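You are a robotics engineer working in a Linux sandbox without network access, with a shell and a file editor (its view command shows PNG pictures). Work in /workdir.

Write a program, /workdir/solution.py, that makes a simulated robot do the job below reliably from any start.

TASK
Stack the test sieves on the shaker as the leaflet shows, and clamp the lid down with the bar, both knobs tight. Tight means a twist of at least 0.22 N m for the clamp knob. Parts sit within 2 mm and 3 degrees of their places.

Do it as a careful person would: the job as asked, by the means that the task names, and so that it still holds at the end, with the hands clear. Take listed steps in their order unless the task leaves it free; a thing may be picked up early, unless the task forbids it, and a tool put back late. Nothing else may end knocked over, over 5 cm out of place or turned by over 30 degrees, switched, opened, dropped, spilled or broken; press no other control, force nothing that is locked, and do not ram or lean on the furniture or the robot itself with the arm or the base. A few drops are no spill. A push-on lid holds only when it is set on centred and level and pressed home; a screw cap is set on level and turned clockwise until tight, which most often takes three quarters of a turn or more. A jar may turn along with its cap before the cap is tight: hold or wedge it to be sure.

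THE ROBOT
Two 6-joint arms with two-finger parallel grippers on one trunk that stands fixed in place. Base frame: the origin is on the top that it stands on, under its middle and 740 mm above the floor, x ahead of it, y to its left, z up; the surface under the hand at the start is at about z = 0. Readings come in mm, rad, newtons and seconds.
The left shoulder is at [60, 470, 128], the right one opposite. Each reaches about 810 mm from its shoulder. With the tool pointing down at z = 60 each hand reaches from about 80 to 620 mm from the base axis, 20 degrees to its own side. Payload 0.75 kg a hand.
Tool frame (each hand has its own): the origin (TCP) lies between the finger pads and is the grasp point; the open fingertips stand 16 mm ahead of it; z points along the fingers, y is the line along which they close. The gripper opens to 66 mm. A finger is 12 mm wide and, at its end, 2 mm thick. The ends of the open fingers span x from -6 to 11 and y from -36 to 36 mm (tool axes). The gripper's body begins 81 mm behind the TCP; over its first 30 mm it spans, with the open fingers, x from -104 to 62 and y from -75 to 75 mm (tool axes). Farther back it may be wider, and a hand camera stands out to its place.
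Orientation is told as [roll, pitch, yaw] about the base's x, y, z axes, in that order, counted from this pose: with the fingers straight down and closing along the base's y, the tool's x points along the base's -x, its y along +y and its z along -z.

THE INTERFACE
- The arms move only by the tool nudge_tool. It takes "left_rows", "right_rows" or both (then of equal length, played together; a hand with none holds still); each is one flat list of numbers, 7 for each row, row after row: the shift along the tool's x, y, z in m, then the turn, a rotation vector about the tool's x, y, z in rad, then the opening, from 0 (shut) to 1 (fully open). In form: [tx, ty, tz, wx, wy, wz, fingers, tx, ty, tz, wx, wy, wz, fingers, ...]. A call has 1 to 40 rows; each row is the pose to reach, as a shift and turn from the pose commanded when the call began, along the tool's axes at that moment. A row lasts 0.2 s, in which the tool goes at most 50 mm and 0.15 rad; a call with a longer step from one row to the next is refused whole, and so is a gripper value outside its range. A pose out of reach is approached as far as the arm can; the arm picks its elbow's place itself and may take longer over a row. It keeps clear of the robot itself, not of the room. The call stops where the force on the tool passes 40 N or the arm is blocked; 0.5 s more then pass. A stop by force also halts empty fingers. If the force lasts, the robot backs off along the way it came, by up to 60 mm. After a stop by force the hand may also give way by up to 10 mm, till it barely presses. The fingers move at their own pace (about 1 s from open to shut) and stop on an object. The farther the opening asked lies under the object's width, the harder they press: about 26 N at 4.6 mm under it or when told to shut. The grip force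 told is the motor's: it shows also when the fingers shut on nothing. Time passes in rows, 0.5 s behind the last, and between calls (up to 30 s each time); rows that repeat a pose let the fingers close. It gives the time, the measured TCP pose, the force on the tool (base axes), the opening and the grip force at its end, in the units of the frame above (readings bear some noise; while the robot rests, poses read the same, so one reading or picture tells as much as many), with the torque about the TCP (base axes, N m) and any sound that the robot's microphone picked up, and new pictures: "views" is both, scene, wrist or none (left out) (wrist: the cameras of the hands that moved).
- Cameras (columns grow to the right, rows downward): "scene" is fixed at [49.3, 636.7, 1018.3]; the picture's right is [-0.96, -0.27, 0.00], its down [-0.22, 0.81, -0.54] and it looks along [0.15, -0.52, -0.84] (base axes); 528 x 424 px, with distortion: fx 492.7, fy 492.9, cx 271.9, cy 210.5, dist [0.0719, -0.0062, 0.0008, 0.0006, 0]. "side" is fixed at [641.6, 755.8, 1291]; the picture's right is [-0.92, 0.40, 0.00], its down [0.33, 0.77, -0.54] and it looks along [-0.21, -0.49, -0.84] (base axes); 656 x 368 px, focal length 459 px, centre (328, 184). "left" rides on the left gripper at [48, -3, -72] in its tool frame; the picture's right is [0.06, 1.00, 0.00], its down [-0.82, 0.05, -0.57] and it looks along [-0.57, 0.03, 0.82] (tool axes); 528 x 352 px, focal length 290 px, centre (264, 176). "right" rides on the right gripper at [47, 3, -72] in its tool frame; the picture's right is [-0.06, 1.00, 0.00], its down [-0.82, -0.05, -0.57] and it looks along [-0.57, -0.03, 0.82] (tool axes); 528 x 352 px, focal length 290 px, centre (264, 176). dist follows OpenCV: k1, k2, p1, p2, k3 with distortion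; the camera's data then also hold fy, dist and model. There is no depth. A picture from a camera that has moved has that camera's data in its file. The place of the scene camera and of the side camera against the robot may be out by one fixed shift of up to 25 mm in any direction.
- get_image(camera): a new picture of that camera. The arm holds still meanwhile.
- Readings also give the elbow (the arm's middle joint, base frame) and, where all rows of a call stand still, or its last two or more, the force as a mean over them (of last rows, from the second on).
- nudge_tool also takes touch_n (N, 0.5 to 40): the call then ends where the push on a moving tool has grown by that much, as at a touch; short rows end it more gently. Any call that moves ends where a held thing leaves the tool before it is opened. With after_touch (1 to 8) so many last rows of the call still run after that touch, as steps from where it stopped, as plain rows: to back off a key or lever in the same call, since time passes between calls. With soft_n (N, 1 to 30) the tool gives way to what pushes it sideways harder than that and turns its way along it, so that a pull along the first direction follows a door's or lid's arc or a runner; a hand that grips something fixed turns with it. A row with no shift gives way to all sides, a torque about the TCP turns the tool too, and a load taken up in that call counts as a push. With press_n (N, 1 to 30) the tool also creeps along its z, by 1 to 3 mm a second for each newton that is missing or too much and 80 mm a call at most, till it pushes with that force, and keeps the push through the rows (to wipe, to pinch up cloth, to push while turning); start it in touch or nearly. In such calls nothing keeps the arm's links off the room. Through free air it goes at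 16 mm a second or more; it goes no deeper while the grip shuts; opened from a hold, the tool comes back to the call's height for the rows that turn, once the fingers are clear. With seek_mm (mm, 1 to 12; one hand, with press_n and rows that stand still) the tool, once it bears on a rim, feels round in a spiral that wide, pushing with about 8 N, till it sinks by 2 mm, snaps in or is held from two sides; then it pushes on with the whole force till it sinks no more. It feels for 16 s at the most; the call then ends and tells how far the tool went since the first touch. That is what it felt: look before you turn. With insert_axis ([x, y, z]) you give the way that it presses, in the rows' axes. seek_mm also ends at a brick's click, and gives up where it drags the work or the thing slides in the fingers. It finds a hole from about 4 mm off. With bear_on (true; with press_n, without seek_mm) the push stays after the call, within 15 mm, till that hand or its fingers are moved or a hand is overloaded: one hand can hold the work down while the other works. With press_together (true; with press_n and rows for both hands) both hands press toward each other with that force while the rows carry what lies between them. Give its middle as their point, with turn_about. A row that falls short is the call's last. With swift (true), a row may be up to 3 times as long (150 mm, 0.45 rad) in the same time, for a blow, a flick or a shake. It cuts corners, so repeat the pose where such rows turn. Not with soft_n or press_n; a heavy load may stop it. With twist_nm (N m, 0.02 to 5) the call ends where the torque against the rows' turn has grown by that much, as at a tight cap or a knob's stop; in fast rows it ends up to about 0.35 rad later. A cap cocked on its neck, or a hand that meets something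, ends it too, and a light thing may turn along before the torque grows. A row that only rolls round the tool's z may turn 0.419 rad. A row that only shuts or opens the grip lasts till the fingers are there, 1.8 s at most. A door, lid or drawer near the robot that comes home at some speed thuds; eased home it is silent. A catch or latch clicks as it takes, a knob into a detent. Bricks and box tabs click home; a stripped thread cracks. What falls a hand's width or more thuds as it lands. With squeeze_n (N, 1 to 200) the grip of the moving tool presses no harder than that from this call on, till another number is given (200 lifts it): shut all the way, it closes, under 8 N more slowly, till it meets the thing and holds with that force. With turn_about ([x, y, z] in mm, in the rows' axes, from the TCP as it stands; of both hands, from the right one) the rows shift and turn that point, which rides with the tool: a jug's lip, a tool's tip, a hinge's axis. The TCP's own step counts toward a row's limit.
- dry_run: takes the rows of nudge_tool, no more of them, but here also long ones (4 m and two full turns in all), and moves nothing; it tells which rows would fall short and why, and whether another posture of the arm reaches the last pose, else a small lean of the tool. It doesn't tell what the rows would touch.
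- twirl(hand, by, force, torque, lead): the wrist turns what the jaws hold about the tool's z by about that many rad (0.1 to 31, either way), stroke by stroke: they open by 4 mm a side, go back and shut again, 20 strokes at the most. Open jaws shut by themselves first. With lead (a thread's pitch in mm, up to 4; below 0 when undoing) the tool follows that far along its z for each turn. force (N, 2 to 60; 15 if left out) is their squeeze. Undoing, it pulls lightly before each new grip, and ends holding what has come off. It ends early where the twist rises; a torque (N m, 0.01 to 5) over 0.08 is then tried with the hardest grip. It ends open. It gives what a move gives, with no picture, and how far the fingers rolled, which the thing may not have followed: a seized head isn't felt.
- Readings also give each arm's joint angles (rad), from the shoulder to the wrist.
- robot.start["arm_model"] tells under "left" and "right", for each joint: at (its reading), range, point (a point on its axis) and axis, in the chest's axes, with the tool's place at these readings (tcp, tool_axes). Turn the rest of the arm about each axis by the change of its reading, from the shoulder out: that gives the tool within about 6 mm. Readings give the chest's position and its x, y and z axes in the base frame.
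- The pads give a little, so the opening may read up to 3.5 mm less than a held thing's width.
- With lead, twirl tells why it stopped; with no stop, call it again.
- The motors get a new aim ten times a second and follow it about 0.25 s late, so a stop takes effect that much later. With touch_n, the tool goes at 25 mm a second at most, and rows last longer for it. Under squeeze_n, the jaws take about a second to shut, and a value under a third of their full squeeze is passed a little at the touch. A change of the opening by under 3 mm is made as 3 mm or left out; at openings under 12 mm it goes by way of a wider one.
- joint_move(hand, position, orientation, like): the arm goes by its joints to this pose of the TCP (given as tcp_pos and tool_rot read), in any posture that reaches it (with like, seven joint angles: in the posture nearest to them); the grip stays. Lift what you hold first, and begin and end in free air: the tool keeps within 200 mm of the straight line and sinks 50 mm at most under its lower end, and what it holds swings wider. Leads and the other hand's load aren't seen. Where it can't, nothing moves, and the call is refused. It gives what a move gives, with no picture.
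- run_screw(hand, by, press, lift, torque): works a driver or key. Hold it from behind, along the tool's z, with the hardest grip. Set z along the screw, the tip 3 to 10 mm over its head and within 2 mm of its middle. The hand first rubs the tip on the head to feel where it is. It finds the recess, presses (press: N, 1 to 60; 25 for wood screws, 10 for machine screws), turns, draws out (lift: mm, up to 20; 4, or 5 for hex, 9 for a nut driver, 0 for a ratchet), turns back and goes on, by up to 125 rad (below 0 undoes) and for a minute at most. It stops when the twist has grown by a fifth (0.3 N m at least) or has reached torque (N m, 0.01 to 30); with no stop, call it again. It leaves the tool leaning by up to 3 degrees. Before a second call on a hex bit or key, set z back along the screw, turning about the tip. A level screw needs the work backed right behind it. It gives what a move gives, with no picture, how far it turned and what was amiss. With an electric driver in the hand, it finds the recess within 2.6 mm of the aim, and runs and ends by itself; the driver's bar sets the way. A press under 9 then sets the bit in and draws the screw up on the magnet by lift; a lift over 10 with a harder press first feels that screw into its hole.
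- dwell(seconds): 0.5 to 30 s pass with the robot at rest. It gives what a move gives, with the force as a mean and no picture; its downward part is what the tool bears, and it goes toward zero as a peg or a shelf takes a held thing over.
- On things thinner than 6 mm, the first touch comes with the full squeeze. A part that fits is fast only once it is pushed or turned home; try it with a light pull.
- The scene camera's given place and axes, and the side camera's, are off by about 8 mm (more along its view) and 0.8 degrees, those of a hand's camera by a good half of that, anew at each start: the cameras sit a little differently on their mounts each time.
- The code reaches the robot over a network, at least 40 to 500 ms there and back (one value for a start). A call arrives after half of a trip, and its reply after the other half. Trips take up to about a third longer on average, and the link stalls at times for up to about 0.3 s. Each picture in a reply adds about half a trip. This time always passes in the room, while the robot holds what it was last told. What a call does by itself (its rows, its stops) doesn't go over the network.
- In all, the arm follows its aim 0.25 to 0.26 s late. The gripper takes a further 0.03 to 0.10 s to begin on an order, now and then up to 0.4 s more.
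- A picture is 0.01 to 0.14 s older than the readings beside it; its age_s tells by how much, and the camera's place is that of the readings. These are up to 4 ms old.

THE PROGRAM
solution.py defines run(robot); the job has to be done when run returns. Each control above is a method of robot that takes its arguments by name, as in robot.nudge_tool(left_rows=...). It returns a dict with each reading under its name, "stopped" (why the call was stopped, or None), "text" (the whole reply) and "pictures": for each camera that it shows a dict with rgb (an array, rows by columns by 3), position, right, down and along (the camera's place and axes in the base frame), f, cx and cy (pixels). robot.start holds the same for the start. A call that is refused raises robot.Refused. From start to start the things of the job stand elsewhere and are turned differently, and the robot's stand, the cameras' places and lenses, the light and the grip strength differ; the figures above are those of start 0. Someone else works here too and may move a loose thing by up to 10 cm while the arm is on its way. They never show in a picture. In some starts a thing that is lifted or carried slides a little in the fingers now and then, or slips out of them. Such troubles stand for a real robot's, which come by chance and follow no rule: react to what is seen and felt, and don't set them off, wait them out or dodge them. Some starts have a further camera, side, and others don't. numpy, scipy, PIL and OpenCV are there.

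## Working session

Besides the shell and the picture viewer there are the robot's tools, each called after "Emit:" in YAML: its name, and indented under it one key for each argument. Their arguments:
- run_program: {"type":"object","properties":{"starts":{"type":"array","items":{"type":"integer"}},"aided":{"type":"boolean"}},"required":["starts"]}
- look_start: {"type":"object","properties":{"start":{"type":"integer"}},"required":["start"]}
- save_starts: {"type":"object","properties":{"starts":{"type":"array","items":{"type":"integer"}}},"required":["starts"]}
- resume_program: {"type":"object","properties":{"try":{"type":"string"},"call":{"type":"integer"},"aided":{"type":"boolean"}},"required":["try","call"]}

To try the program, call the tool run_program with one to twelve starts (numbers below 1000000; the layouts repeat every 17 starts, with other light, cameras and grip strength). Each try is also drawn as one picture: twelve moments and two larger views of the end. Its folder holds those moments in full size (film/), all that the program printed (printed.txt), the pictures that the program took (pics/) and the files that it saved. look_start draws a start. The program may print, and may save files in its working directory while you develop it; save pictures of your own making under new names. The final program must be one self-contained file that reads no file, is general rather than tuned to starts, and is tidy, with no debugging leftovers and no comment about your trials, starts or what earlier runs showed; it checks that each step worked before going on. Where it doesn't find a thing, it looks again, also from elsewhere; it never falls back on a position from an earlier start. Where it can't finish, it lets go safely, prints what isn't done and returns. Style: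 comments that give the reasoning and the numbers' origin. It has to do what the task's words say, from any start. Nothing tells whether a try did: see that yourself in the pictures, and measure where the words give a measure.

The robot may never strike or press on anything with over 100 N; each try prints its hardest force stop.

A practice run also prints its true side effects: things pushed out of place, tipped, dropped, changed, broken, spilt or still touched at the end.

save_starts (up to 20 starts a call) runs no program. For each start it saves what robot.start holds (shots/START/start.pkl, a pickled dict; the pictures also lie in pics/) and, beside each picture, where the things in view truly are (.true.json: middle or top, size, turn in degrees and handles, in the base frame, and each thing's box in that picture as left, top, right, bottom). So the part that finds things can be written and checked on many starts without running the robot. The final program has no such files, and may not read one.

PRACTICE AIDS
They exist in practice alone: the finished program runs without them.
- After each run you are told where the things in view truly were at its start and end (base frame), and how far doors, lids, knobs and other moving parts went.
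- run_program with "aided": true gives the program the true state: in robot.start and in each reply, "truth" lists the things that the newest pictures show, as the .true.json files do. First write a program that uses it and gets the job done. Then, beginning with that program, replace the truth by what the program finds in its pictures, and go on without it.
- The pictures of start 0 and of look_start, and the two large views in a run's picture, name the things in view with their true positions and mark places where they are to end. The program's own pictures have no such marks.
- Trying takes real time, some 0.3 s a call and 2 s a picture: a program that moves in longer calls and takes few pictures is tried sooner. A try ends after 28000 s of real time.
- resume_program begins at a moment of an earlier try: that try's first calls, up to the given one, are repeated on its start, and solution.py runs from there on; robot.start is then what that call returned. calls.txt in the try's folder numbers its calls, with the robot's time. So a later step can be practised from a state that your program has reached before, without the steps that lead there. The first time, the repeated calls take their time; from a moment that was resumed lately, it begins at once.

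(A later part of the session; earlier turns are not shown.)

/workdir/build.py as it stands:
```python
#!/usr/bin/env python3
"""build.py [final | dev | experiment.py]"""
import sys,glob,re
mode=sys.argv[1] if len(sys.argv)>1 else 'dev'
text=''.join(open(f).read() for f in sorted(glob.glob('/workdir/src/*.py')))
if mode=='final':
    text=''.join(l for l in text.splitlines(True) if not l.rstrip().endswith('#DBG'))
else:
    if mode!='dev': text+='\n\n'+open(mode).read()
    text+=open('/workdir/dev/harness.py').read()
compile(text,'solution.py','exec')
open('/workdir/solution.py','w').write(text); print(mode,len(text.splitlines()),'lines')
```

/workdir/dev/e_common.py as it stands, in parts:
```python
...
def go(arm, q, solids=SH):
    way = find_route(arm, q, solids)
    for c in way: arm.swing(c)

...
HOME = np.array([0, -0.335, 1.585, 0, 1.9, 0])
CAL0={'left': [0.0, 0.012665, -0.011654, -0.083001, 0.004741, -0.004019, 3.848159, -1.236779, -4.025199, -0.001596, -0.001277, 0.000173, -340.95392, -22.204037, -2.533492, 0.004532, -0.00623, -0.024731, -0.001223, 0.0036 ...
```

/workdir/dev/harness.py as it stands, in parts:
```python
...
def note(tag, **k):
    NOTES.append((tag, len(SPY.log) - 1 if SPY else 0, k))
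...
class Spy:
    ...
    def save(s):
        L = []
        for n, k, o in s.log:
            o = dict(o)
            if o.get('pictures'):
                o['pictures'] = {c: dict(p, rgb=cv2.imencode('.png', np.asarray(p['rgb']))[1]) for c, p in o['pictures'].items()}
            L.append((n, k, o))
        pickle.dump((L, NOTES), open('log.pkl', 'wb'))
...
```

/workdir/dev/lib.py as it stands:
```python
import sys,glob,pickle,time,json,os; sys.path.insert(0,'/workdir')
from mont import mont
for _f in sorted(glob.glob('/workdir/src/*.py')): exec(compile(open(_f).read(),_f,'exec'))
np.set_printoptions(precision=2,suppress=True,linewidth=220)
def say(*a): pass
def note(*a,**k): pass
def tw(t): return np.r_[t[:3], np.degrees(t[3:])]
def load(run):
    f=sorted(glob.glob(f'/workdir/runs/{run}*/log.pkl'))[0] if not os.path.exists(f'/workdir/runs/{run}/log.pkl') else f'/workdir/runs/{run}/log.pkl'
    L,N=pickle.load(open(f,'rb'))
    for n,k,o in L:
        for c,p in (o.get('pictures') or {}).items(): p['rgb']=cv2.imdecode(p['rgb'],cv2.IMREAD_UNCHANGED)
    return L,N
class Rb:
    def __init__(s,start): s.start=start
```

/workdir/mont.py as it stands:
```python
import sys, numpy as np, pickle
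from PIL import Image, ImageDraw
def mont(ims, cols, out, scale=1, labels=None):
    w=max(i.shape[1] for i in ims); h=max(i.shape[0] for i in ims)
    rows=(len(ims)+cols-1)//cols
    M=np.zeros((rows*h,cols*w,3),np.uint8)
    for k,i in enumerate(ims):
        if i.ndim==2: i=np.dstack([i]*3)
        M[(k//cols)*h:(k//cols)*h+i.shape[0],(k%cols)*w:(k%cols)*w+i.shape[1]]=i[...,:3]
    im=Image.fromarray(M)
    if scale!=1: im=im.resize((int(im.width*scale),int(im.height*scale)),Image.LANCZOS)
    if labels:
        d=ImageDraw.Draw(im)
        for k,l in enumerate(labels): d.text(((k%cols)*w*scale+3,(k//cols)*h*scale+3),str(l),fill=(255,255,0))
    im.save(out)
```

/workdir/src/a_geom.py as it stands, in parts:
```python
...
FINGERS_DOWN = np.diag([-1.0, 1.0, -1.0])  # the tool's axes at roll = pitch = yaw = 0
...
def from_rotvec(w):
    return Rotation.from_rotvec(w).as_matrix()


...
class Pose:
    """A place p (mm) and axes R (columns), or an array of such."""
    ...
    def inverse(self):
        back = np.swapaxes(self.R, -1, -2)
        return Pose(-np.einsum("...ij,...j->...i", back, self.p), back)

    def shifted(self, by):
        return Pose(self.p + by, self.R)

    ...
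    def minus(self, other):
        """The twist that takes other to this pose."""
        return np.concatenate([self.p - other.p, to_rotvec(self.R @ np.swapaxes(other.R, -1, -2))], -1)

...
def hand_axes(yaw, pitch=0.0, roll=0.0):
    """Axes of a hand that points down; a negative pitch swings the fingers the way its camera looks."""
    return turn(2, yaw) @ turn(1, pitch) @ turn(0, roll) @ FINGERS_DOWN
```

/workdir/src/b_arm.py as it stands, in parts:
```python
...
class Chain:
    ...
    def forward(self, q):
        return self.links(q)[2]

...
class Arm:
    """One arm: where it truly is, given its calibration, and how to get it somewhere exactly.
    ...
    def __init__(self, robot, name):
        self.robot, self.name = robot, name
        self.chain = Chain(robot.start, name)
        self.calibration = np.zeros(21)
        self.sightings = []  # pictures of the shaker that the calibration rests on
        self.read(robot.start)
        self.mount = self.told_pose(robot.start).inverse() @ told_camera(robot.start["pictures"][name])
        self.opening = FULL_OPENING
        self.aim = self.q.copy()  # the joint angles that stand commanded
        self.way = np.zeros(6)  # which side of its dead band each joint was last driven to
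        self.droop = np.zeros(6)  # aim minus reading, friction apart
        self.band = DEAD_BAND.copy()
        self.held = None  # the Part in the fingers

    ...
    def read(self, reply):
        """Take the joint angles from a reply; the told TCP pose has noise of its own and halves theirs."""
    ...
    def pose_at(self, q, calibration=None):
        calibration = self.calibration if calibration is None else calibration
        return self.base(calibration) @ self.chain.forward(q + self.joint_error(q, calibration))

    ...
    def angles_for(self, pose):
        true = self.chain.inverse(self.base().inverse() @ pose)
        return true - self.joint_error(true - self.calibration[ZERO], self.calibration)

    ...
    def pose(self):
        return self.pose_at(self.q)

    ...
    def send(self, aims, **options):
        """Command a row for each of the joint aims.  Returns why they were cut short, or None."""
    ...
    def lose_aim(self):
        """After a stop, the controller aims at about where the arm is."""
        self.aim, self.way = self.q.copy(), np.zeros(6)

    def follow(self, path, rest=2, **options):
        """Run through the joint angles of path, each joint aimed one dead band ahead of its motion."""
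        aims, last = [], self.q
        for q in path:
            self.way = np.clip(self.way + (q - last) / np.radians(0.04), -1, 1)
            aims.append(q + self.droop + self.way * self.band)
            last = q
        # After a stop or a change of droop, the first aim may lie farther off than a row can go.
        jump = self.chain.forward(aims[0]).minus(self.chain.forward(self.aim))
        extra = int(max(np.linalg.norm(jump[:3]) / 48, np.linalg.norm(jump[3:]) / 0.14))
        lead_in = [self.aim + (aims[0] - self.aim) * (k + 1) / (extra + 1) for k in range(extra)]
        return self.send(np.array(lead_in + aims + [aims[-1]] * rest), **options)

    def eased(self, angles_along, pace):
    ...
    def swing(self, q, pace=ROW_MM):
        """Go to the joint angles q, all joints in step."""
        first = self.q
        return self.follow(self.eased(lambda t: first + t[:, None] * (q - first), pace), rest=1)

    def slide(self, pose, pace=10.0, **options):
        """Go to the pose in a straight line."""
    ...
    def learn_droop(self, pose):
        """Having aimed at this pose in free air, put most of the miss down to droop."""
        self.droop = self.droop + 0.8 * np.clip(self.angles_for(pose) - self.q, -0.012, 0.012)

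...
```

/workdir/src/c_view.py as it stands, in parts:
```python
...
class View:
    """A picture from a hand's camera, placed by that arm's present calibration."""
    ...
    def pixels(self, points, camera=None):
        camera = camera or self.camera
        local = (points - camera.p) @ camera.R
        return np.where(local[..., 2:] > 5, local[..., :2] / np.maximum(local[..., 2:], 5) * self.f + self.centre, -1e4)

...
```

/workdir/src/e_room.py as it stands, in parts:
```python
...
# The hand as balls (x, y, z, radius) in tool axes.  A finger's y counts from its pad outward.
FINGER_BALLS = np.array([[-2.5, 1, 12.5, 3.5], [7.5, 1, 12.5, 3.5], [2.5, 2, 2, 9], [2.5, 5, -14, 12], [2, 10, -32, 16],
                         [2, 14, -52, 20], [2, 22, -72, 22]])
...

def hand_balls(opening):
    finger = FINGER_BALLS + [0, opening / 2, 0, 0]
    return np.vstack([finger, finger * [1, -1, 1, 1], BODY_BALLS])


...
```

View /workdir/tmp/a.png

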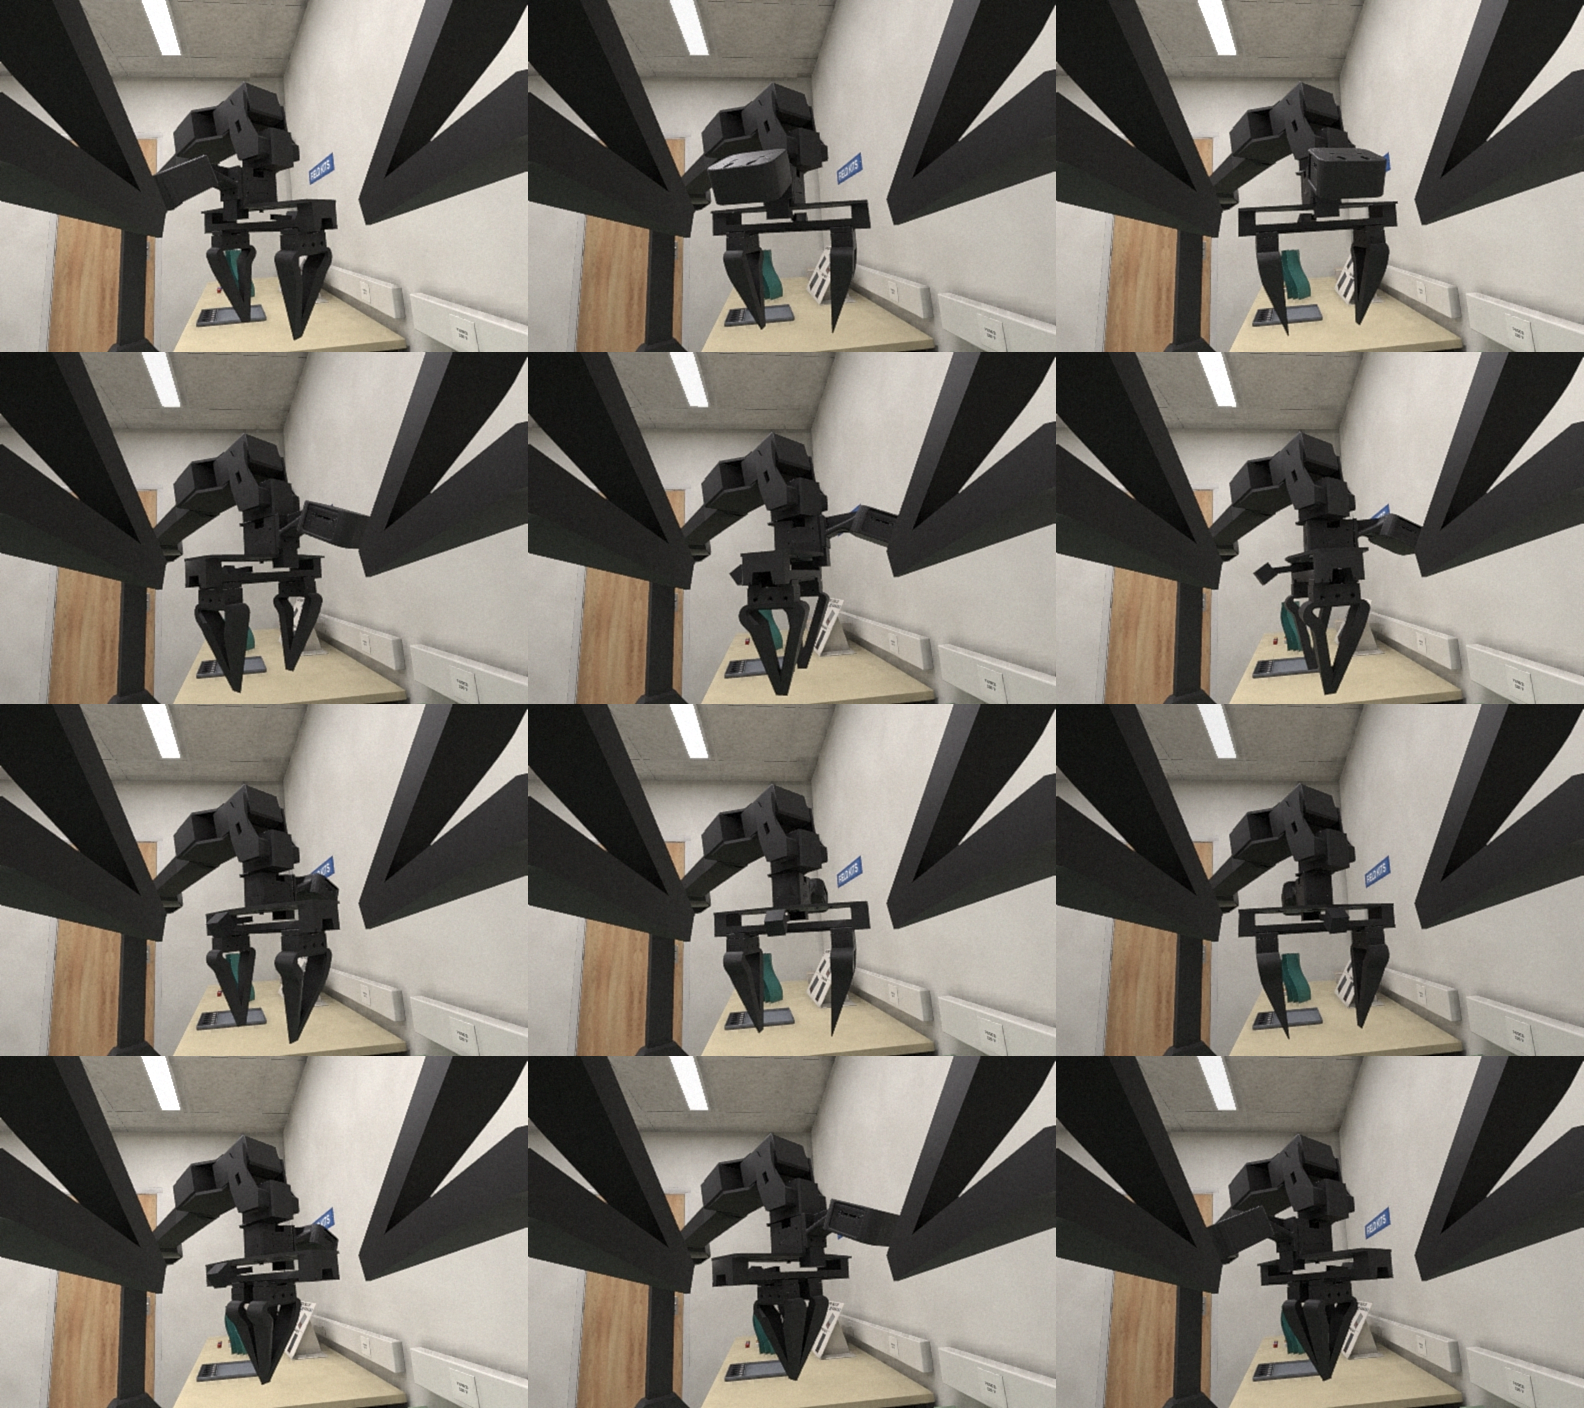

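```bash
cd /workdir && python3 - <<'EOF'
exec(open('dev/lib.py').read())
L,N=load('009')
S=[k for t,i,k in N if t=='step']
q0=S[0]['aim'].copy(); q0[0]-=np.radians(.08)
from PIL import Image,ImageDraw
im=Image.new('RGB',(1500,900),'white'); d=ImageDraw.Draw(im)
for j in range(6):
    y0=75+150*j; d.line([0,y0,1500,y0],fill='gray')
    for key,col in (('aim','red'),('q','blue')):
        v=np.degrees([s[key][j]-q0[j] for s in S]); d.line([(8.8*i,y0-70*x) for i,x in enumerate(v)],fill=col)
im.save('tmp/b.png')
# carve
r=Rb(L[0][2]); exec(open('dev/e_common.py').read())
A,B=Arm(r,'left'),Arm(r,'right')
for a in (A,B): a.calibration=np.array(CAL0[a.name]); a.sightings=[0]*5
g=np.stack(np.meshgrid(np.arange(-120,81,2.),np.arange(-100,101,2.),np.arange(-230,25,2.),indexing='ij'),-1)
out=[]
for sel in (lambda w:w>30,lambda w:w<30):
    cnt=np.zeros(g.shape[:3])
    for t,i,k in N:
        if t!='photo' or not sel(k['w']): continue
        B.q=k['qr']; v=View(B,L[i][2]['pictures']['right'])
        uv=v.pixels(A.pose_at(k['ql'])(g.reshape(-1,3))); uv=np.clip(np.rint(uv).astype(int),0,[527,351])
        m=cv2.dilate((v.image.max(2)<110).astype(np.uint8),np.ones((2,2),np.uint8))
        cnt+=(m[uv[:,1],uv[:,0]]==0).reshape(cnt.shape)
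    occ=cnt<1
    for z in range(22,-230,-10):
        kz=(z+230)//2; o=occ[:,:,kz-2:kz+3].any(2); P=g[:,:,0][o]
        if len(P): 
            far=P[P[:,0]<-45]; wide=P[np.abs(P[:,1])>35]
            print(z,'x',P[:,0].min(),P[:,0].max(),'y',P[:,1].min(),P[:,1].max(),'| x<-45: y',(far[:,1].min(),far[:,1].max()) if len(far) else '','| wide: x',(wide[:,0].min(),wide[:,0].max()) if len(wide) else '')
    out+=[(occ.any(1).T*255).astype(np.uint8),(occ.any(0).T*255).astype(np.uint8),(occ[:,:,50:].any(2).T*255).astype(np.uint8)]
mont(out,6,'tmp/a.png',2.5)
EOF
```

```text
12 x -2.0 8.0 y -36.0 36.0 | x<-45: y  | wide: x (np.float64(-2.0), np.float64(8.0))
2 x -6.0 12.0 y -40.0 42.0 | x<-45: y  | wide: x (np.float64(-6.0), np.float64(12.0))
-8 x -14.0 14.0 y -46.0 46.0 | x<-45: y  | wide: x (np.float64(-14.0), np.float64(14.0))
-18 x -22.0 20.0 y -52.0 50.0 | x<-45: y  | wide: x (np.float64(-22.0), np.float64(20.0))
-28 x -20.0 20.0 y -56.0 56.0 | x<-45: y  | wide: x (np.float64(-20.0), np.float64(20.0))
-38 x -28.0 22.0 y -58.0 58.0 | x<-45: y  | wide: x (np.float64(-28.0), np.float64(22.0))
-48 x -30.0 32.0 y -60.0 58.0 | x<-45: y  | wide: x (np.float64(-30.0), np.float64(32.0))
-58 x -32.0 32.0 y -60.0 60.0 | x<-45: y  | wide: x (np.float64(-32.0), np.float64(32.0))
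-68 x -22.0 22.0 y -60.0 60.0 | x<-45: y  | wide: x (np.float64(-22.0), np.float64(22.0))
-78 x -118.0 58.0 y -74.0 76.0 | x<-45: y (np.float64(-6.0), np.float64(10.0)) | wide: x (np.float64(-24.0), np.float64(34.0))
-88 x -120.0 60.0 y -100.0 100.0 | x<-45: y (np.float64(-100.0), np.float64(12.0)) | wide: x (np.float64(-106.0), np.float64(60.0))
-98 x -120.0 50.0 y -100.0 74.0 | x<-45: y (np.float64(-100.0), np.float64(22.0)) | wide: x (np.float64(-106.0), np.float64(44.0))
-108 x -120.0 16.0 y -100.0 100.0 | x<-45: y (np.float64(-100.0), np.float64(100.0)) | wide: x (np.float64(-120.0), np.float64(-82.0))
-118 x -120.0 12.0 y -66.0 54.0 | x<-45: y (np.float64(-66.0), np.float64(54.0)) | wide: x (np.float64(-120.0), np.float64(-116.0))
-128 x -120.0 16.0 y -30.0 30.0 | x<-45: y (np.float64(-30.0), np.float64(30.0)) | wide: x 
-138 x -86.0 20.0 y -22.0 26.0 | x<-45: y (np.float64(-22.0), np.float64(26.0)) | wide: x 
-148 x -42.0 22.0 y -42.0 22.0 | x<-45: y  | wide: x (np.float64(-2.0), np.float64(20.0))
-158 x -42.0 40.0 y -40.0 40.0 | x<-45: y  | wide: x (np.float64(-16.0), np.float64(14.0))
-168 x -36.0 36.0 y -38.0 36.0 | x<-45: y  | wide: x (np.float64(-12.0), np.float64(12.0))
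-178 x -34.0 32.0 y -34.0 32.0 | x<-45: y  | wide: x 
-188 x -30.0 30.0 y -30.0 30.0 | x<-45: y  | wide: x 
-198 x -30.0 30.0 y -30.0 30.0 | x<-45: y  | wide: x 
-208 x -30.0 30.0 y -30.0 30.0 | x<-45: y  | wide: x 
-218 x -26.0 30.0 y -30.0 28.0 | x<-45: y  | wide: x 
12 x -2.0 8.0 y -2.0 2.0 | x<-45: y  | wide: x 
2 x -6.0 10.0 y -8.0 8.0 | x<-45: y  | wide: x 
-8 x -10.0 14.0 y -12.0 12.0 | x<-45: y  | wide: x 
-18 x -26.0 28.0 y -26.0 32.0 | x<-45: y  | wide: x 
-28 x -30.0 30.0 y -28.0 30.0 | x<-45: y  | wide: x 
-38 x -28.0 32.0 y -28.0 28.0 | x<-45: y  | wide: x 
-48 x -32.0 32.0 y -28.0 30.0 | x<-45: y  | wide: x 
-58 x -32.0 32.0 y -28.0 30.0 | x<-45: y  | wide: x 
-68 x -26.0 28.0 y -28.0 30.0 | x<-45: y  | wide: x 
-78 x -120.0 56.0 y -76.0 76.0 | x<-45: y (np.float64(-10.0), np.float64(12.0)) | wide: x (np.float64(-24.0), np.float64(22.0))
-88 x -120.0 60.0 y -100.0 100.0 | x<-45: y (np.float64(-100.0), np.float64(16.0)) | wide: x (np.float64(-106.0), np.float64(60.0))
-98 x -120.0 56.0 y -100.0 76.0 | x<-45: y (np.float64(-100.0), np.float64(20.0)) | wide: x (np.float64(-106.0), np.float64(44.0))
-108 x -120.0 28.0 y -100.0 72.0 | x<-45: y (np.float64(-100.0), np.float64(52.0)) | wide: x (np.float64(-120.0), np.float64(18.0))
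-118 x -120.0 12.0 y -100.0 56.0 | x<-45: y (np.float64(-100.0), np.float64(56.0)) | wide: x (np.float64(-120.0), np.float64(-94.0))
-128 x -120.0 12.0 y -28.0 28.0 | x<-45: y (np.float64(-28.0), np.float64(28.0)) | wide: x 
-138 x -90.0 20.0 y -26.0 28.0 | x<-45: y (np.float64(-26.0), np.float64(26.0)) | wide: x 
-148 x -40.0 20.0 y -42.0 20.0 | x<-45: y  | wide: x (np.float64(-16.0), np.float64(20.0))
-158 x -42.0 40.0 y -42.0 42.0 | x<-45: y  | wide: x (np.float64(-16.0), np.float64(20.0))
-168 x -38.0 38.0 y -38.0 38.0 | x<-45: y  | wide: x (np.float64(-14.0), np.float64(14.0))
-178 x -34.0 34.0 y -34.0 34.0 | x<-45: y  | wide: x 
-188 x -30.0 30.0 y -30.0 32.0 | x<-45: y  | wide: x 
-198 x -30.0 32.0 y -30.0 30.0 | x<-45: y  | wide: x 
-208 x -30.0 32.0 y -30.0 32.0 | x<-45: y  | wide: x 
-218 x -30.0 30.0 y -30.0 30.0 | x<-45: y  | wide: x 
```

View /workdir/tmp/a.png

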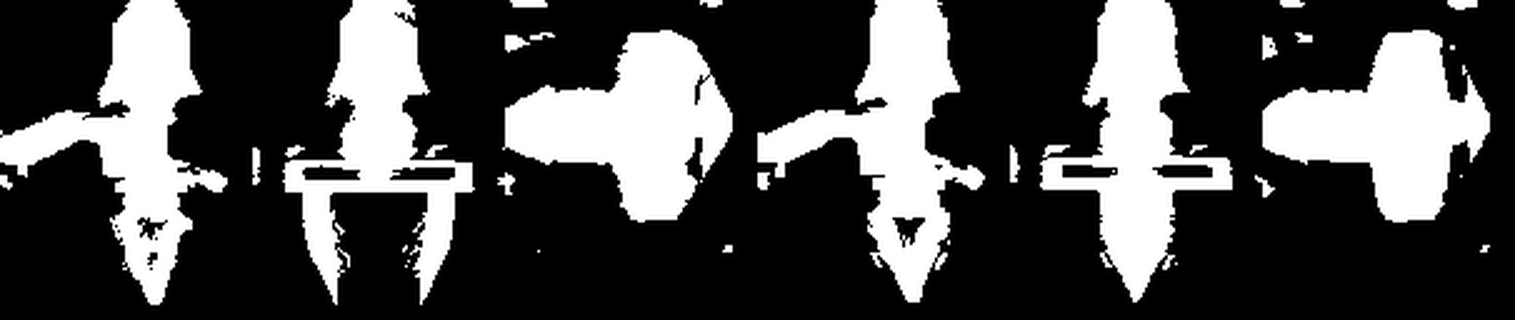

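View /workdir/tmp/b.png

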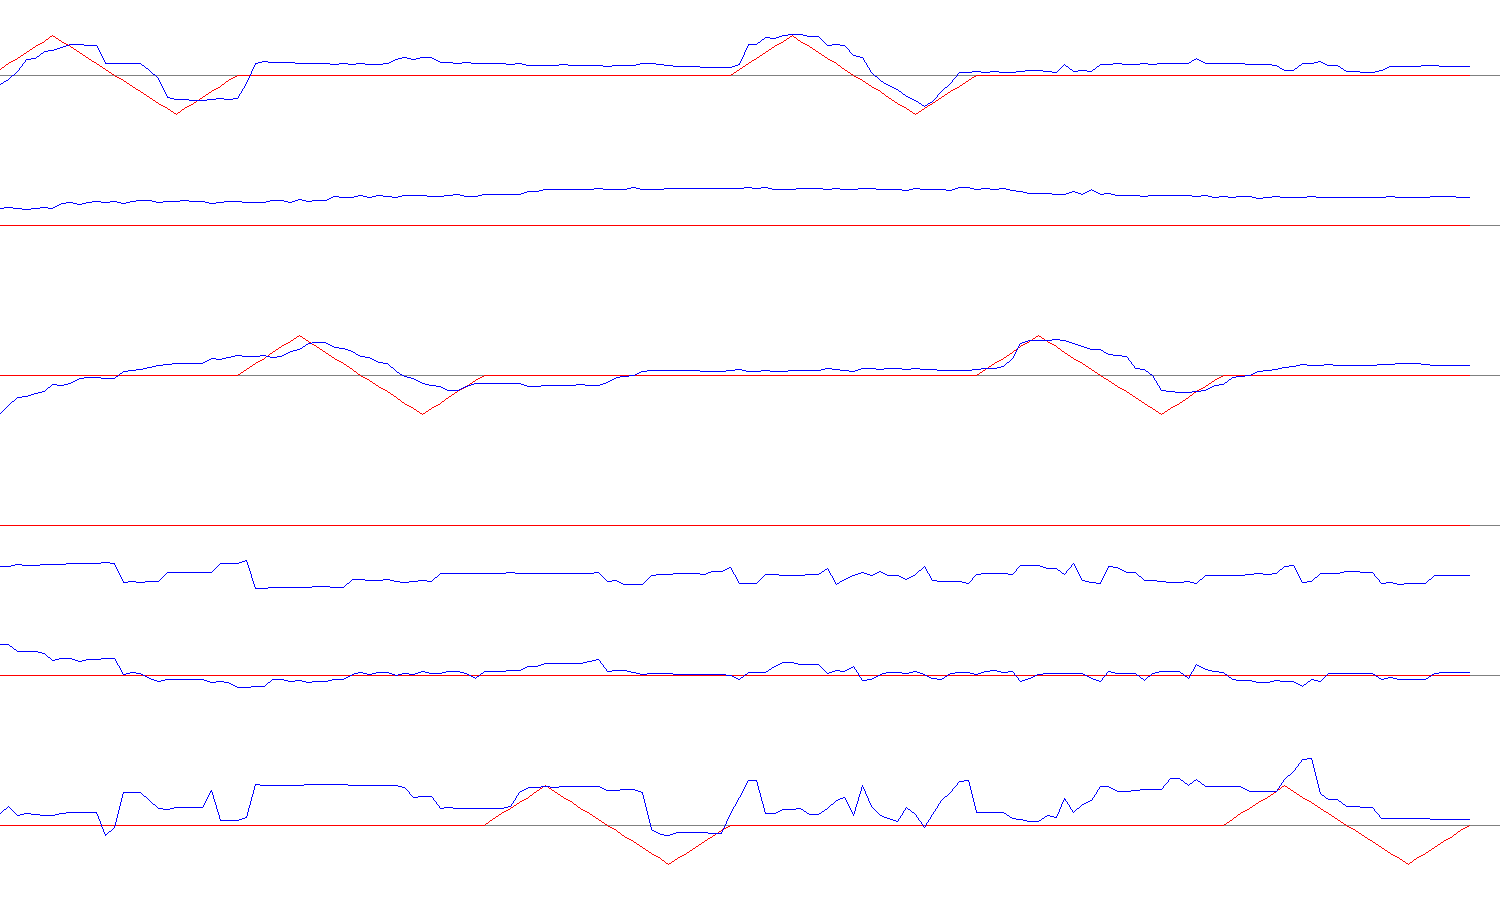

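```bash
cd /workdir && python3 - <<'EOF'
exec(open('dev/lib.py').read())
L,N=load('009')
r=Rb(L[0][2]); A=Arm(r,'left')
S=[k for t,i,k in N if t=='step']
from PIL import Image,ImageDraw
im=Image.new('RGB',(1500,1200),'white'); d=ImageDraw.Draw(im)
def six(q):
    P=A.chain.forward(np.array(q)); return np.c_[P.p,Rotation.from_matrix(P.R@FINGERS_DOWN).as_euler('xyz')*1000]
a=six([s['aim'] for s in S]); m=six([s['q'] for s in S]); ref=np.median(a,0); print(ref, np.median(m,0))
for j in range(6):
    y0=100+200*j; d.line([0,y0,1500,y0],fill='gray')
    for v,col,rf in ((a,'red',ref),(m,'blue',np.median(m,0))):
        d.line([(8.8*i,y0-(20 if j<3 else 8)*x) for i,x in enumerate(v[:,j]-rf[j])],fill=col)
im.save('tmp/b.png')
print(L[20][2]['text']); print(L[20][1])
EOF
```

```text
[ 201.43  172.52  146.45  -88.69  -82.8  -938.74] [ 202.73  173.49  143.23  -75.67  -74.74 -939.04]
time_s: 31.8
left_tcp_pos: [202.7, 173.8, 143.8]
left_tool_rot: [-0.075, -0.077, -0.939]
left_force: [0.6, -2.2, 2.7]
left_mean force: [1.37, -2.86, 2.95]
left_ft_torque: [0.25, 0.24, -0.02]
left_width: 66.1
left_grasp_force: 0.1
left_joint angles: [1.084, -0.113, 0.0, 1.99, 0.068, 1.18, 0.119]
left_elbow: [72.0, 448.1, 433.0]
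right_tcp_pos: [297.3, -471.7, 325.3]
right_tool_rot: [0.014, 0.009, -0.005]
right_force: [3.2, 0.2, 1.7]
right_mean force: [3.57, 0.4, 1.59]
right_ft_torque: [-0.03, -0.03, -0.04]
right_width: 66.1
right_grasp_force: 0.0
right_joint angles: [-0.019, -0.346, 0.0, 1.595, 0.016, 1.901, -0.01]
right_elbow: [13.9, -469.1, 430.0]
left joints allow a turn about the tool's z of: [3.142, -2.793]
chest position: [0.1, 0.0, 127.9]
chest axes: [[1.0, 0.0, 0.0], [0.0, 1.0, 0.0], [0.0, 0.0, 1.0]]
{'left_rows': [-8.557674425993867e-05, 0.000450615823241435, -3.294053271190478e-05, -0.00011548225296859085, -0.00012325025416387285, -0.0013860103573683808, 1.0, -8.557674425993867e-05, 0.000450615823241435, -3.294053271190478e-05, -0.00011548225296859085, -0.00012325025416387285, -0.0013860103573683808, 1.0, -8.557674425993867e-05, 0.000450615823241435, -3.294053271190478e-05, -0.00011548225296859085, -0.00012325025416387285, -0.0013860103573683808, 1.0]}
```

View /workdir/tmp/b.png

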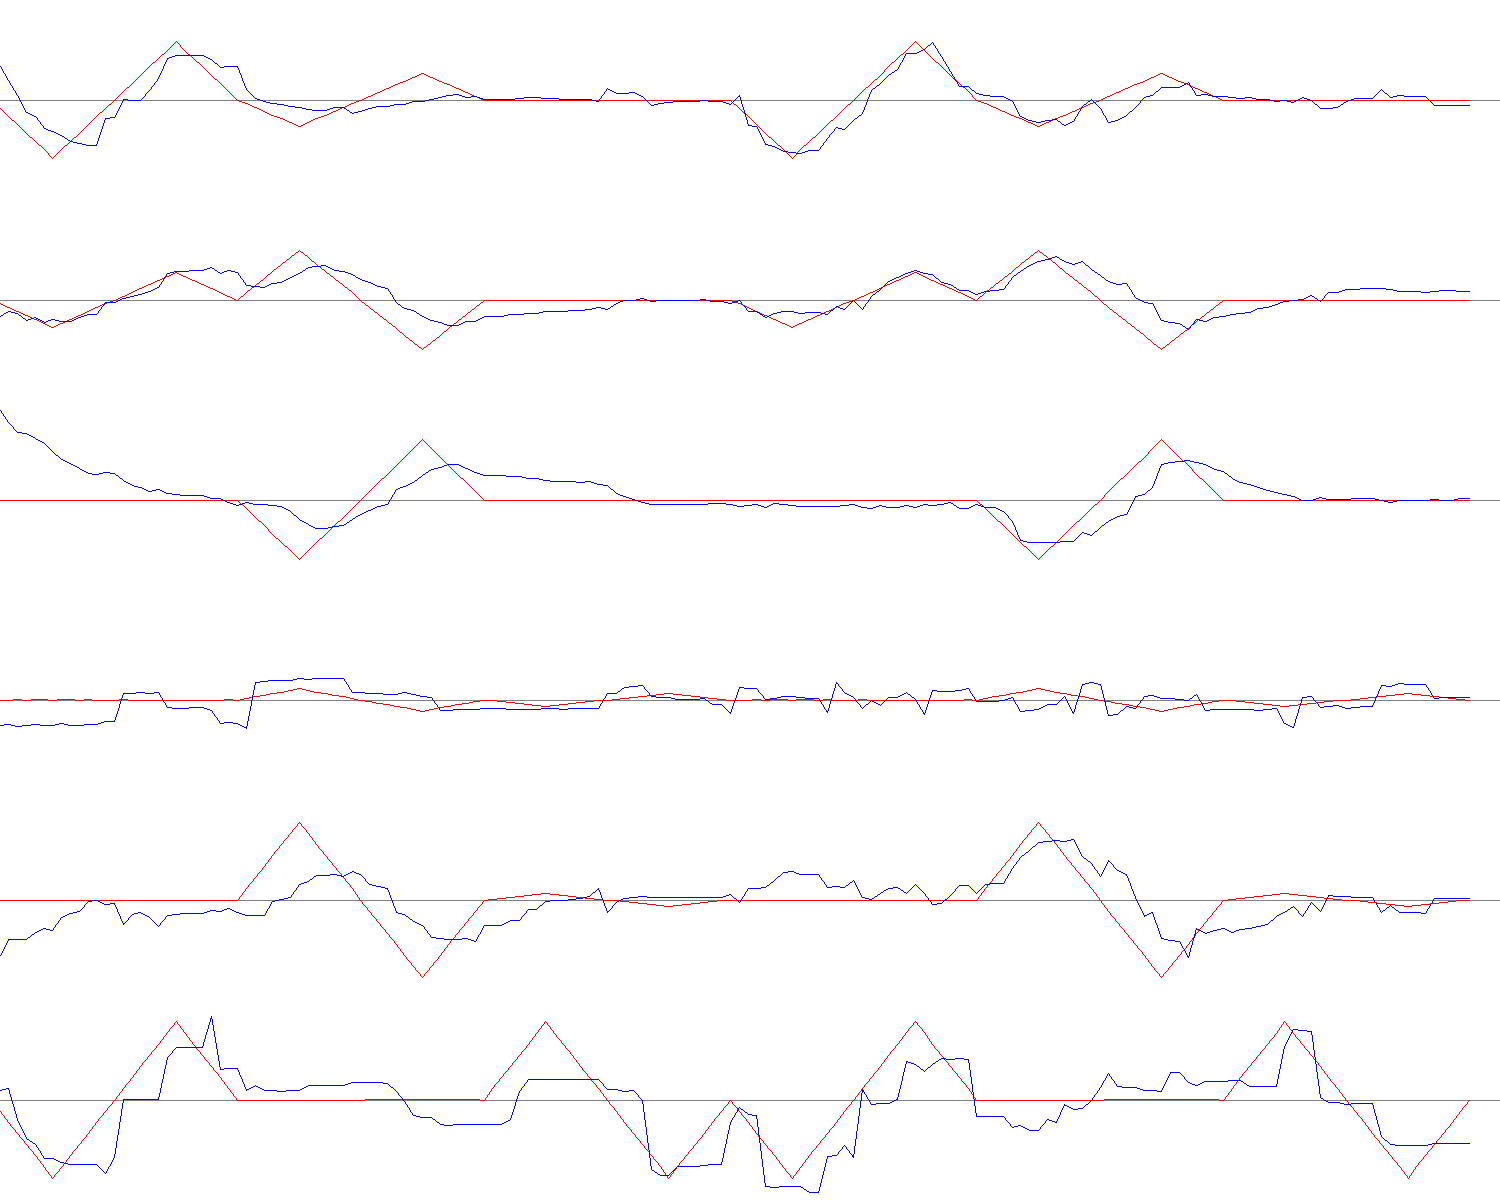

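```bash
cd /workdir && python3 - <<'EOF'
s=open('src/b_arm.py').read()
s=s.replace('''        return self.send(np.array(lead_in + aims + [aims[-1]] * rest), **options)
''','''        # Left aimed ahead, a joint would creep on for seconds; aimed at the middle of its band, it stands.
        return self.send(np.array(lead_in + aims + [aims[-1]] * rest + [path[-1] + self.droop]), **options)
''').replace('''        aims, last = [], self.q
        for q in path:
            self.way = np.clip(self.way + (q - last) / np.radians(0.04), -1, 1)
            aims.append(q + self.droop + self.way * self.band)
''','''        aims, last, way = [], self.q, np.zeros(6)
        for q in path:
            way = np.clip(way + (q - last) / self.soft, -1, 1)
            aims.append(q + self.droop + way * self.band)
''').replace('''        self.way = np.zeros(6)  # which side of its dead band each joint was last driven to
''','''        self.soft = np.radians(0.1)
''').replace("self.aim, self.way = self.q.copy(), np.zeros(6)","self.aim = self.q.copy()")
open('src/b_arm.py','w').write(s)
s=open('src/e_room.py').read()
a=s.index('FINGER_BALLS ='); b=s.index('def hand_balls')
s=s[:a]+'''FINGER_BALLS = np.array([[-1.5, 1, 13, 3.5], [6.5, 1, 13, 3.5], [2.5, 2, 3, 9], [-2, 6, -12, 10], [6, 6, -12, 10],
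                         [-8, 11, -29, 13], [10, 11, -29, 13], [-17, 14, -52, 16], [17, 14, -52, 16], [0, 14, -68, 18]])
BODY_BALLS = np.array([[x, y, -91, 15] for x in (-11, 9) for y in (-63, -42, 42, 63)]  # the fingers' rail
                      + [[x, y, z, 17] for x, z in ((-91, -110), (-68, -121), (-45, -126)) for y in (-10, 10)]  # a housing
                      + [[50, 0, -82, 15], [28, 0, -90, 13],  # the hand's camera on its stalk
                         [-5, 0, -100, 30], [-5, 0, -130, 30], [0, 0, -165, 42], [0, 0, -200, 38]])


'''+s[b:]
open('src/e_room.py','w').write(s)
EOF
cat dev/e_common.py > dev/e3.py; cat >> dev/e3.py <<'EOF'
def run(robot):
    L, R = Arm(robot, 'left'), Arm(robot, 'right')
    for a in (L, R): a.swing(HOME); a.calibration = np.array(CAL0[a.name]); a.sightings=[0]*5
    rng = np.random.default_rng(1)
    V = [([0.22, 0.72, 0.25, 0.12, 0.18, 0.2], .04, .5), ([0.1, 0.6, 0.25, 0.05, 0.1, 0.05], .1, .5), ([0.1, 0.6, 0.25, 0.05, 0.1, 0.05], .1, .25), ([0.1, 0.45, 0.25, 0.0, 0.1, 0.0], .2, .4)]
    for a in (L, R):
        s = a.chain.sign
        P0 = Pose([-130, -20 * s, 150], hand_axes(1.0 * s, -0.1)); go(a, a.angles_for(P0))
        for k in range(3): a.slide(P0); a.learn_droop(P0)
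        for n in range(7):
            for vi, (band, soft, gain) in enumerate(V):
                a.band = np.radians(band); a.soft = np.radians(soft)
                P = P0.shifted(rng.normal(size=3) * [8, 20, 20]); E = []
                for T in [P] * 4 + [P.shifted([0, 0, -12])] * 2:
                    a.slide(T, 15 if not E else 5); E.append(np.r_[a.pose.minus(T), a.q - a.angles_for(T)])
                    a.droop = a.droop + gain * (a.angles_for(T) - a.q)
                note('set', v=vi, E=np.array(E), arm=a.name)
        go(a, HOME)
EOF
./build.py dev/e3.py
```

```text
dev/e3.py 846 lines
```

Emit:
run_program:
  starts: [0]

```text
start 0: the program ran to its end; ended at 533 s after 255 calls; force stops 0; side effects: none; picture: runs/010_start0/film.png
truly, at the start (base frame, mm): sieve pan middle [235.0, -206.0, 14.0], turned 29.0 degrees; test sieve middle [119.0, 222.0, 14.0], turned -82.0 degrees; test sieve middle [91.0, -292.0, 14.0], turned -44.0 degrees; test sieve middle [502.0, 436.0, 14.0], turned 64.0 degrees; test sieve middle [120.0, -78.0, 14.0], turned 91.0 degrees; test sieve middle [331.0, 388.0, 14.0], turned 166.0 degrees; test sieve middle [486.0, -55.0, 14.0], turned -175.0 degrees; sieve lid middle [444.0, -384.0, 13.0], turned -140.0 degrees; clamp bar middle [428.0, -215.0, 20.0], turned -105.0 degrees; clamp knob middle [460.0, 38.0, 10.0], turned 22.0 degrees; clamp knob middle [288.0, 201.0, 10.0], turned -38.0 degrees; bar rest middle [428.0, -215.0, 7.0], turned -105.0 degrees
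truly, at the end (base frame, mm): sieve pan middle [235.0, -206.0, 14.0], turned 29.0 degrees; test sieve middle [119.0, 222.0, 14.0], turned -82.0 degrees; test sieve middle [91.0, -292.0, 14.0], turned -44.0 degrees; test sieve middle [502.0, 436.0, 14.0], turned 64.0 degrees; test sieve middle [120.0, -78.0, 14.0], turned 91.0 degrees; test sieve middle [331.0, 388.0, 14.0], turned 166.0 degrees; test sieve middle [486.0, -55.0, 14.0], turned -175.0 degrees; sieve lid middle [444.0, -384.0, 13.0], turned -140.0 degrees; clamp bar middle [428.0, -215.0, 20.0], turned -105.0 degrees; clamp knob middle [460.0, 38.0, 10.0], turned 22.0 degrees; clamp knob middle [288.0, 201.0, 10.0], turned -38.0 degrees; bar rest middle [428.0, -215.0, 7.0], turned -105.0 degrees; leaflet middle [662.0, 28.0, 133.0], turned -93.0 degrees
+ self.droop]), **options)
           ~~~~~~~~~^^^^^^^^^^^^^^^^^^^^^^^^^^^^^^^^^^^^^^^^^^^^^^^^^^^^^^^^^^^^^^^^^^^^^^^^^^^^^^^^^^^
  File "solution.py", line 236, in send
    reply = self.robot.nudge_tool(**{self.name + "_rows": rows[:count].ravel().tolist()}, **options)
  File "solution.py", line 824, in call
    o = getattr(s.robot, name)(**k)
           ~~~~~~~~~~~~^^
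Refused: row 1 steps farther than a row can; nothing moved
```

```bash
cd /workdir && cat runs/010_start0/say.txt | tail -30; python3 - <<'EOF'
exec(open('dev/lib.py').read())
L,N=load('010')
for arm in ('left','right'):
  for v in range(4):
    E=np.array([k['E'] for t,i,k in N if t=='set' and k['v']==v and k['arm']==arm])
    print(arm,v,len(E),'xy',np.sqrt((E[...,:2]**2).sum(-1).mean(0)),'z',np.sqrt((E[...,2]**2).mean(0)),'q',np.degrees(np.sqrt((E[:,1:,6:]**2).mean((0,1)))))
for t,i,k in N[-3:]: print(np.c_[k['E'][:,:3],np.degrees(k['E'][:,6:])])
print(L[-1][2]['text'])
EOF
```

```text
[202]    !! nudge_tool None [('right hand out of reach, approached as far as the arm can', "row 1 (row 1: the arm would meet the robot's body; short by 39.0 mm and 0.017 rad)")]
[203]    !! nudge_tool None [('right hand out of reach, approached as far as the arm can', "row 1 (row 1: the arm would meet the robot's body; short by 33.0 mm and 0.017 rad)")]
[204]    !! nudge_tool None [('right hand out of reach, approached as far as the arm can', "row 1 (row 1: the arm would meet the robot's body; short by 26.0 mm and 0.017 rad)")]
[205]    !! nudge_tool None [('right hand out of reach, approached as far as the arm can', "row 1 (row 1: the arm would meet the robot's body; short by 45.0 mm and 0.035 rad)")]
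[206]    !! nudge_tool None [('right hand out of reach, approached as far as the arm can', "row 1 (row 1: the arm would meet the robot's body; short by 46.0 mm and 0.035 rad)")]
[254] Traceback (most recent call last):
  File "solution.py", line 842, in run
    _run(spy)
    ~~~~^^^^^
  File "solution.py", line 802, in run
    a.slide(T, 15 if not E else 5); E.append(np.r_[a.pose.minus(T), a.q - a.angles_for(T)])
    ~~~~~~~^^^^^^^^^^^^^^^^^^^^^^^
  File "solution.py", line 291, in slide
    return self.follow(self.eased(along, pace), **options)
           ~~~~~~~~~~~^^^^^^^^^^^^^^^^^^^^^^^^^^^^^^^^^^^^
  File "solution.py", line 261, in follow
    return self.send(np.array(lead_in + aims + [aims[-1]] * rest + [path[-1] + self.droop]), **options)
           ~~~~~~~~~^^^^^^^^^^^^^^^^^^^^^^^^^^^^^^^^^^^^^^^^^^^^^^^^^^^^^^^^^^^^^^^^^^^^^^^^^^^^^^^^^^^
  File "solution.py", line 236, in send
    reply = self.robot.nudge_tool(**{self.name + "_rows": rows[:count].ravel().tolist()}, **options)
  File "solution.py", line 824, in call
    o = getattr(s.robot, name)(**k)
           ~~~~~~~~~~~~^^
Refused: row 1 steps farther than a row can; nothing moved

[254] cpu 1.08 time 532.9
left 0 7 xy [1.36 1.19 0.66 0.94 0.83 0.69] z [3.15 1.54 1.08 0.84 2.67 0.9 ] q [0.12 0.19 0.13 0.14 0.16 0.16]
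left 1 7 xy [0.96 0.9  0.58 0.45 0.45 0.71] z [4.39 2.44 1.23 0.77 3.67 2.61] q [0.08 0.3  0.12 0.14 0.13 0.15]
left 2 7 xy [1.02 0.67 0.69 0.66 0.83 0.5 ] z [3.27 2.13 1.69 1.31 2.71 1.5 ] q [0.06 0.21 0.13 0.1  0.11 0.17]
left 3 7 xy [0.96 0.71 0.62 0.36 0.58 0.48] z [3.7  2.8  1.93 1.08 2.81 2.53] q [0.06 0.28 0.08 0.13 0.11 0.19]
right 0 4 xy [12.09 12.1  11.98 11.99 12.04 11.88] z [10.89 10.76 10.87 10.89  5.47  5.2 ] q [0.58 2.3  2.1  0.12 0.84 0.72]
right 1 4 xy [44.87 41.48 40.75 40.59 40.55 40.55] z [32.42 22.68 21.22 20.81 14.85 14.75] q [ 1.75  7.19 15.57  0.16  8.48  1.51]
right 2 4 xy [23.74 23.73 23.73 23.72 23.72 23.72] z [22.43 22.29 22.32 22.28 16.53 16.38] q [2.04 2.36 7.7  0.13 5.5  1.89]
right 3 3 xy [10.75 10.74 10.75 10.74 10.74 10.75] z [21.09 20.58 20.28 20.16 27.22 27.2 ] q [0.89 2.63 0.44 0.07 2.51 1.05]
[[ 1.24  1.3   6.89 -0.09 -0.69 -0.24 -0.01 -0.04 -0.26]
 [-1.19 -0.33  1.46  0.17 -0.3   0.19 -0.11 -0.03  0.04]
 [ 0.47 -0.53  0.67 -0.13 -0.12  0.06  0.15  0.03  0.01]
 [-0.3   0.3   0.59  0.1  -0.09  0.04 -0.13 -0.1   0.07]
 [ 0.53  1.74  2.23 -0.03  0.1  -0.6   0.09  0.36 -0.05]
 [ 0.79  0.78 -0.02 -0.03  0.08 -0.11 -0.09 -0.14  0.09]]
[[  8.05 -80.67 -41.33  -3.5  -14.27  31.74   0.13 -17.72  -2.98]
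 [  8.05 -80.67 -41.33  -3.5  -14.27  31.74   0.13 -17.72  -2.98]
 [  8.05 -80.67 -41.33  -3.5  -14.27  31.74   0.13 -17.72  -2.98]
 [  8.05 -80.67 -41.33  -3.5  -14.27  31.74   0.13 -17.72  -2.98]
 [  8.05 -80.67 -29.33  -3.5  -14.44  29.74   0.13 -15.55  -3.05]
 [  8.05 -80.67 -29.33  -3.5  -14.44  29.74   0.13 -15.55  -3.05]]
[[ 22.99 -41.49 -44.53  -4.08  -4.54  16.04   0.21 -11.77  -3.74]
 [ 22.99 -41.49 -44.53  -4.08  -4.54  16.04   0.21 -11.77  -3.74]
 [ 22.99 -41.49 -44.53  -4.08  -4.54  16.04   0.21 -11.77  -3.74]
 [ 22.99 -41.49 -44.53  -4.08  -4.54  16.04   0.21 -11.77  -3.74]
 [ 22.99 -41.49 -32.53  -4.08  -4.94  14.37   0.23  -9.7   -3.81]
 [ 22.99 -41.49 -32.53  -4.08  -4.94  14.37   0.23  -9.7   -3.81]]
time_s: 532.9
left_tcp_pos: [299.5, 467.4, 328.3]
left_tool_rot: [-0.014, -0.004, -0.005]
left_force: [0.5, 0.3, -0.1]
left_ft_torque: [-0.01, 0.01, -0.01]
left_width: 66.1
left_grasp_force: 0.1
left_joint angles: [0.0, -0.342, 0.0, 1.583, 0.014, 1.899, -0.003]
left_elbow: [15.0, 470.0, 431.1]
right_tcp_pos: [208.4, -24.6, 90.2]
right_tool_rot: [-0.021, -0.136, 1.023]
right_force: [0.4, 0.9, -0.1]
right_ft_torque: [0.23, -0.08, 0.02]
right_width: 66.1
right_grasp_force: 0.1
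right_joint angles: [1.272, 0.36, 0.0, 1.55, -0.061, 1.107, 0.274]
right_elbow: [107.1, -316.1, 388.0]
right joints allow a turn about the tool's z of: [2.793, -3.316]
chest position: [0.1, 0.0, 127.9]
chest axes: [[1.0, 0.0, 0.0], [0.0, 1.0, 0.0], [0.0, 0.0, 1.0]]
```

```bash
cd /workdir && cat > dev/fr2.py <<'EOF'
exec(open('dev/lib.py').read())
def series(run,name,upto):
    L,N=load(run); A=Arm(Rb(L[0][2]),name); P=A.chain.forward(A.q); out=[]; t0=0
    for n,k,o in L[1:upto]:
        if 'time_s' not in o or o['time_s'] is None: continue
        rows=np.array(k.get(name+'_rows',[])).reshape(-1,7)
        if len(rows):
            Q=P@Pose(rows[:,:3]*1000,from_rotvec(rows[:,3:6])); aims=A.chain.inverse(Q); prev=A.chain.inverse(P); P=Q[-1]
        else: aims=np.zeros((0,6)); prev=A.chain.inverse(P)
        A.read(o); out.append((prev,aims,o['time_s']-t0,A.q.copy())); t0=o['time_s']
    return out
def sim(S,b,tau,T,dr):
    pred=[]
    for i in range(1,len(S)):
        prev,aims,dt,_=S[i]; q=S[i-1][3].copy(); n=len(aims); idle=max(dt-0.2*n-0.5,0)
        seq=np.vstack([prev,aims]); ts=np.arange(0,dt,0.025)
        A=np.stack([np.interp(ts,idle+0.15+0.2*np.arange(n+1),seq[:,j]) for j in range(6)],1)
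        for a in A:
            e=a-dr-q; c=np.clip(e,-b,b); q=q+(e-c)*(1-np.exp(-0.025/tau))+c*0.025/T
        pred.append(q-S[i][3])
    return np.degrees(pred)
S=series('010','left',177)[8:]
print([ (round(s[2],1),len(s[1])) for s in S[:10]])
x=np.array([[.15,.7,.3,.1,.15,.1],[.1]*6,[8]*6,[0,-.5,0,.6,0,-.3]])
f=lambda x:sim(S,np.radians(x[0]),np.abs(x[1]),np.abs(x[2]),np.radians(x[3]))
for it in range(8):
    r=f(x); st=np.array([.02,.01,.5,.02]); J=np.stack([(f(x+st[k]*np.eye(4)[k][:,None])-r)/st[k] for k in range(4)],-1)
    for j in range(6):
        W=np.diag(1/np.array([.3,.1,10,1])**2)*.1; x[:,j]-=np.linalg.solve(J[:,j].T@J[:,j]+W,J[:,j].T@r[:,j])
print(x); print(f(x).std(0))
EOF
python3 dev/fr2.py
```

```text
[(2.1, 6), (1.9, 6), (1.9, 6), (2.3, 8), (1.9, 6), (2.1, 7), (2.4, 7), (1.9, 6), (1.9, 6), (2.3, 8)]
[[ 0.18  1.03  0.35  0.14  0.26  0.29]
 [ 0.16  0.    0.17  0.09  0.18  0.05]
 [14.15 23.75  7.03 14.03  0.99  2.03]
 [-0.1  -1.12 -0.18  0.75 -0.06 -0.17]]
[0.07 0.09 0.1  0.11 0.11 0.16]
```

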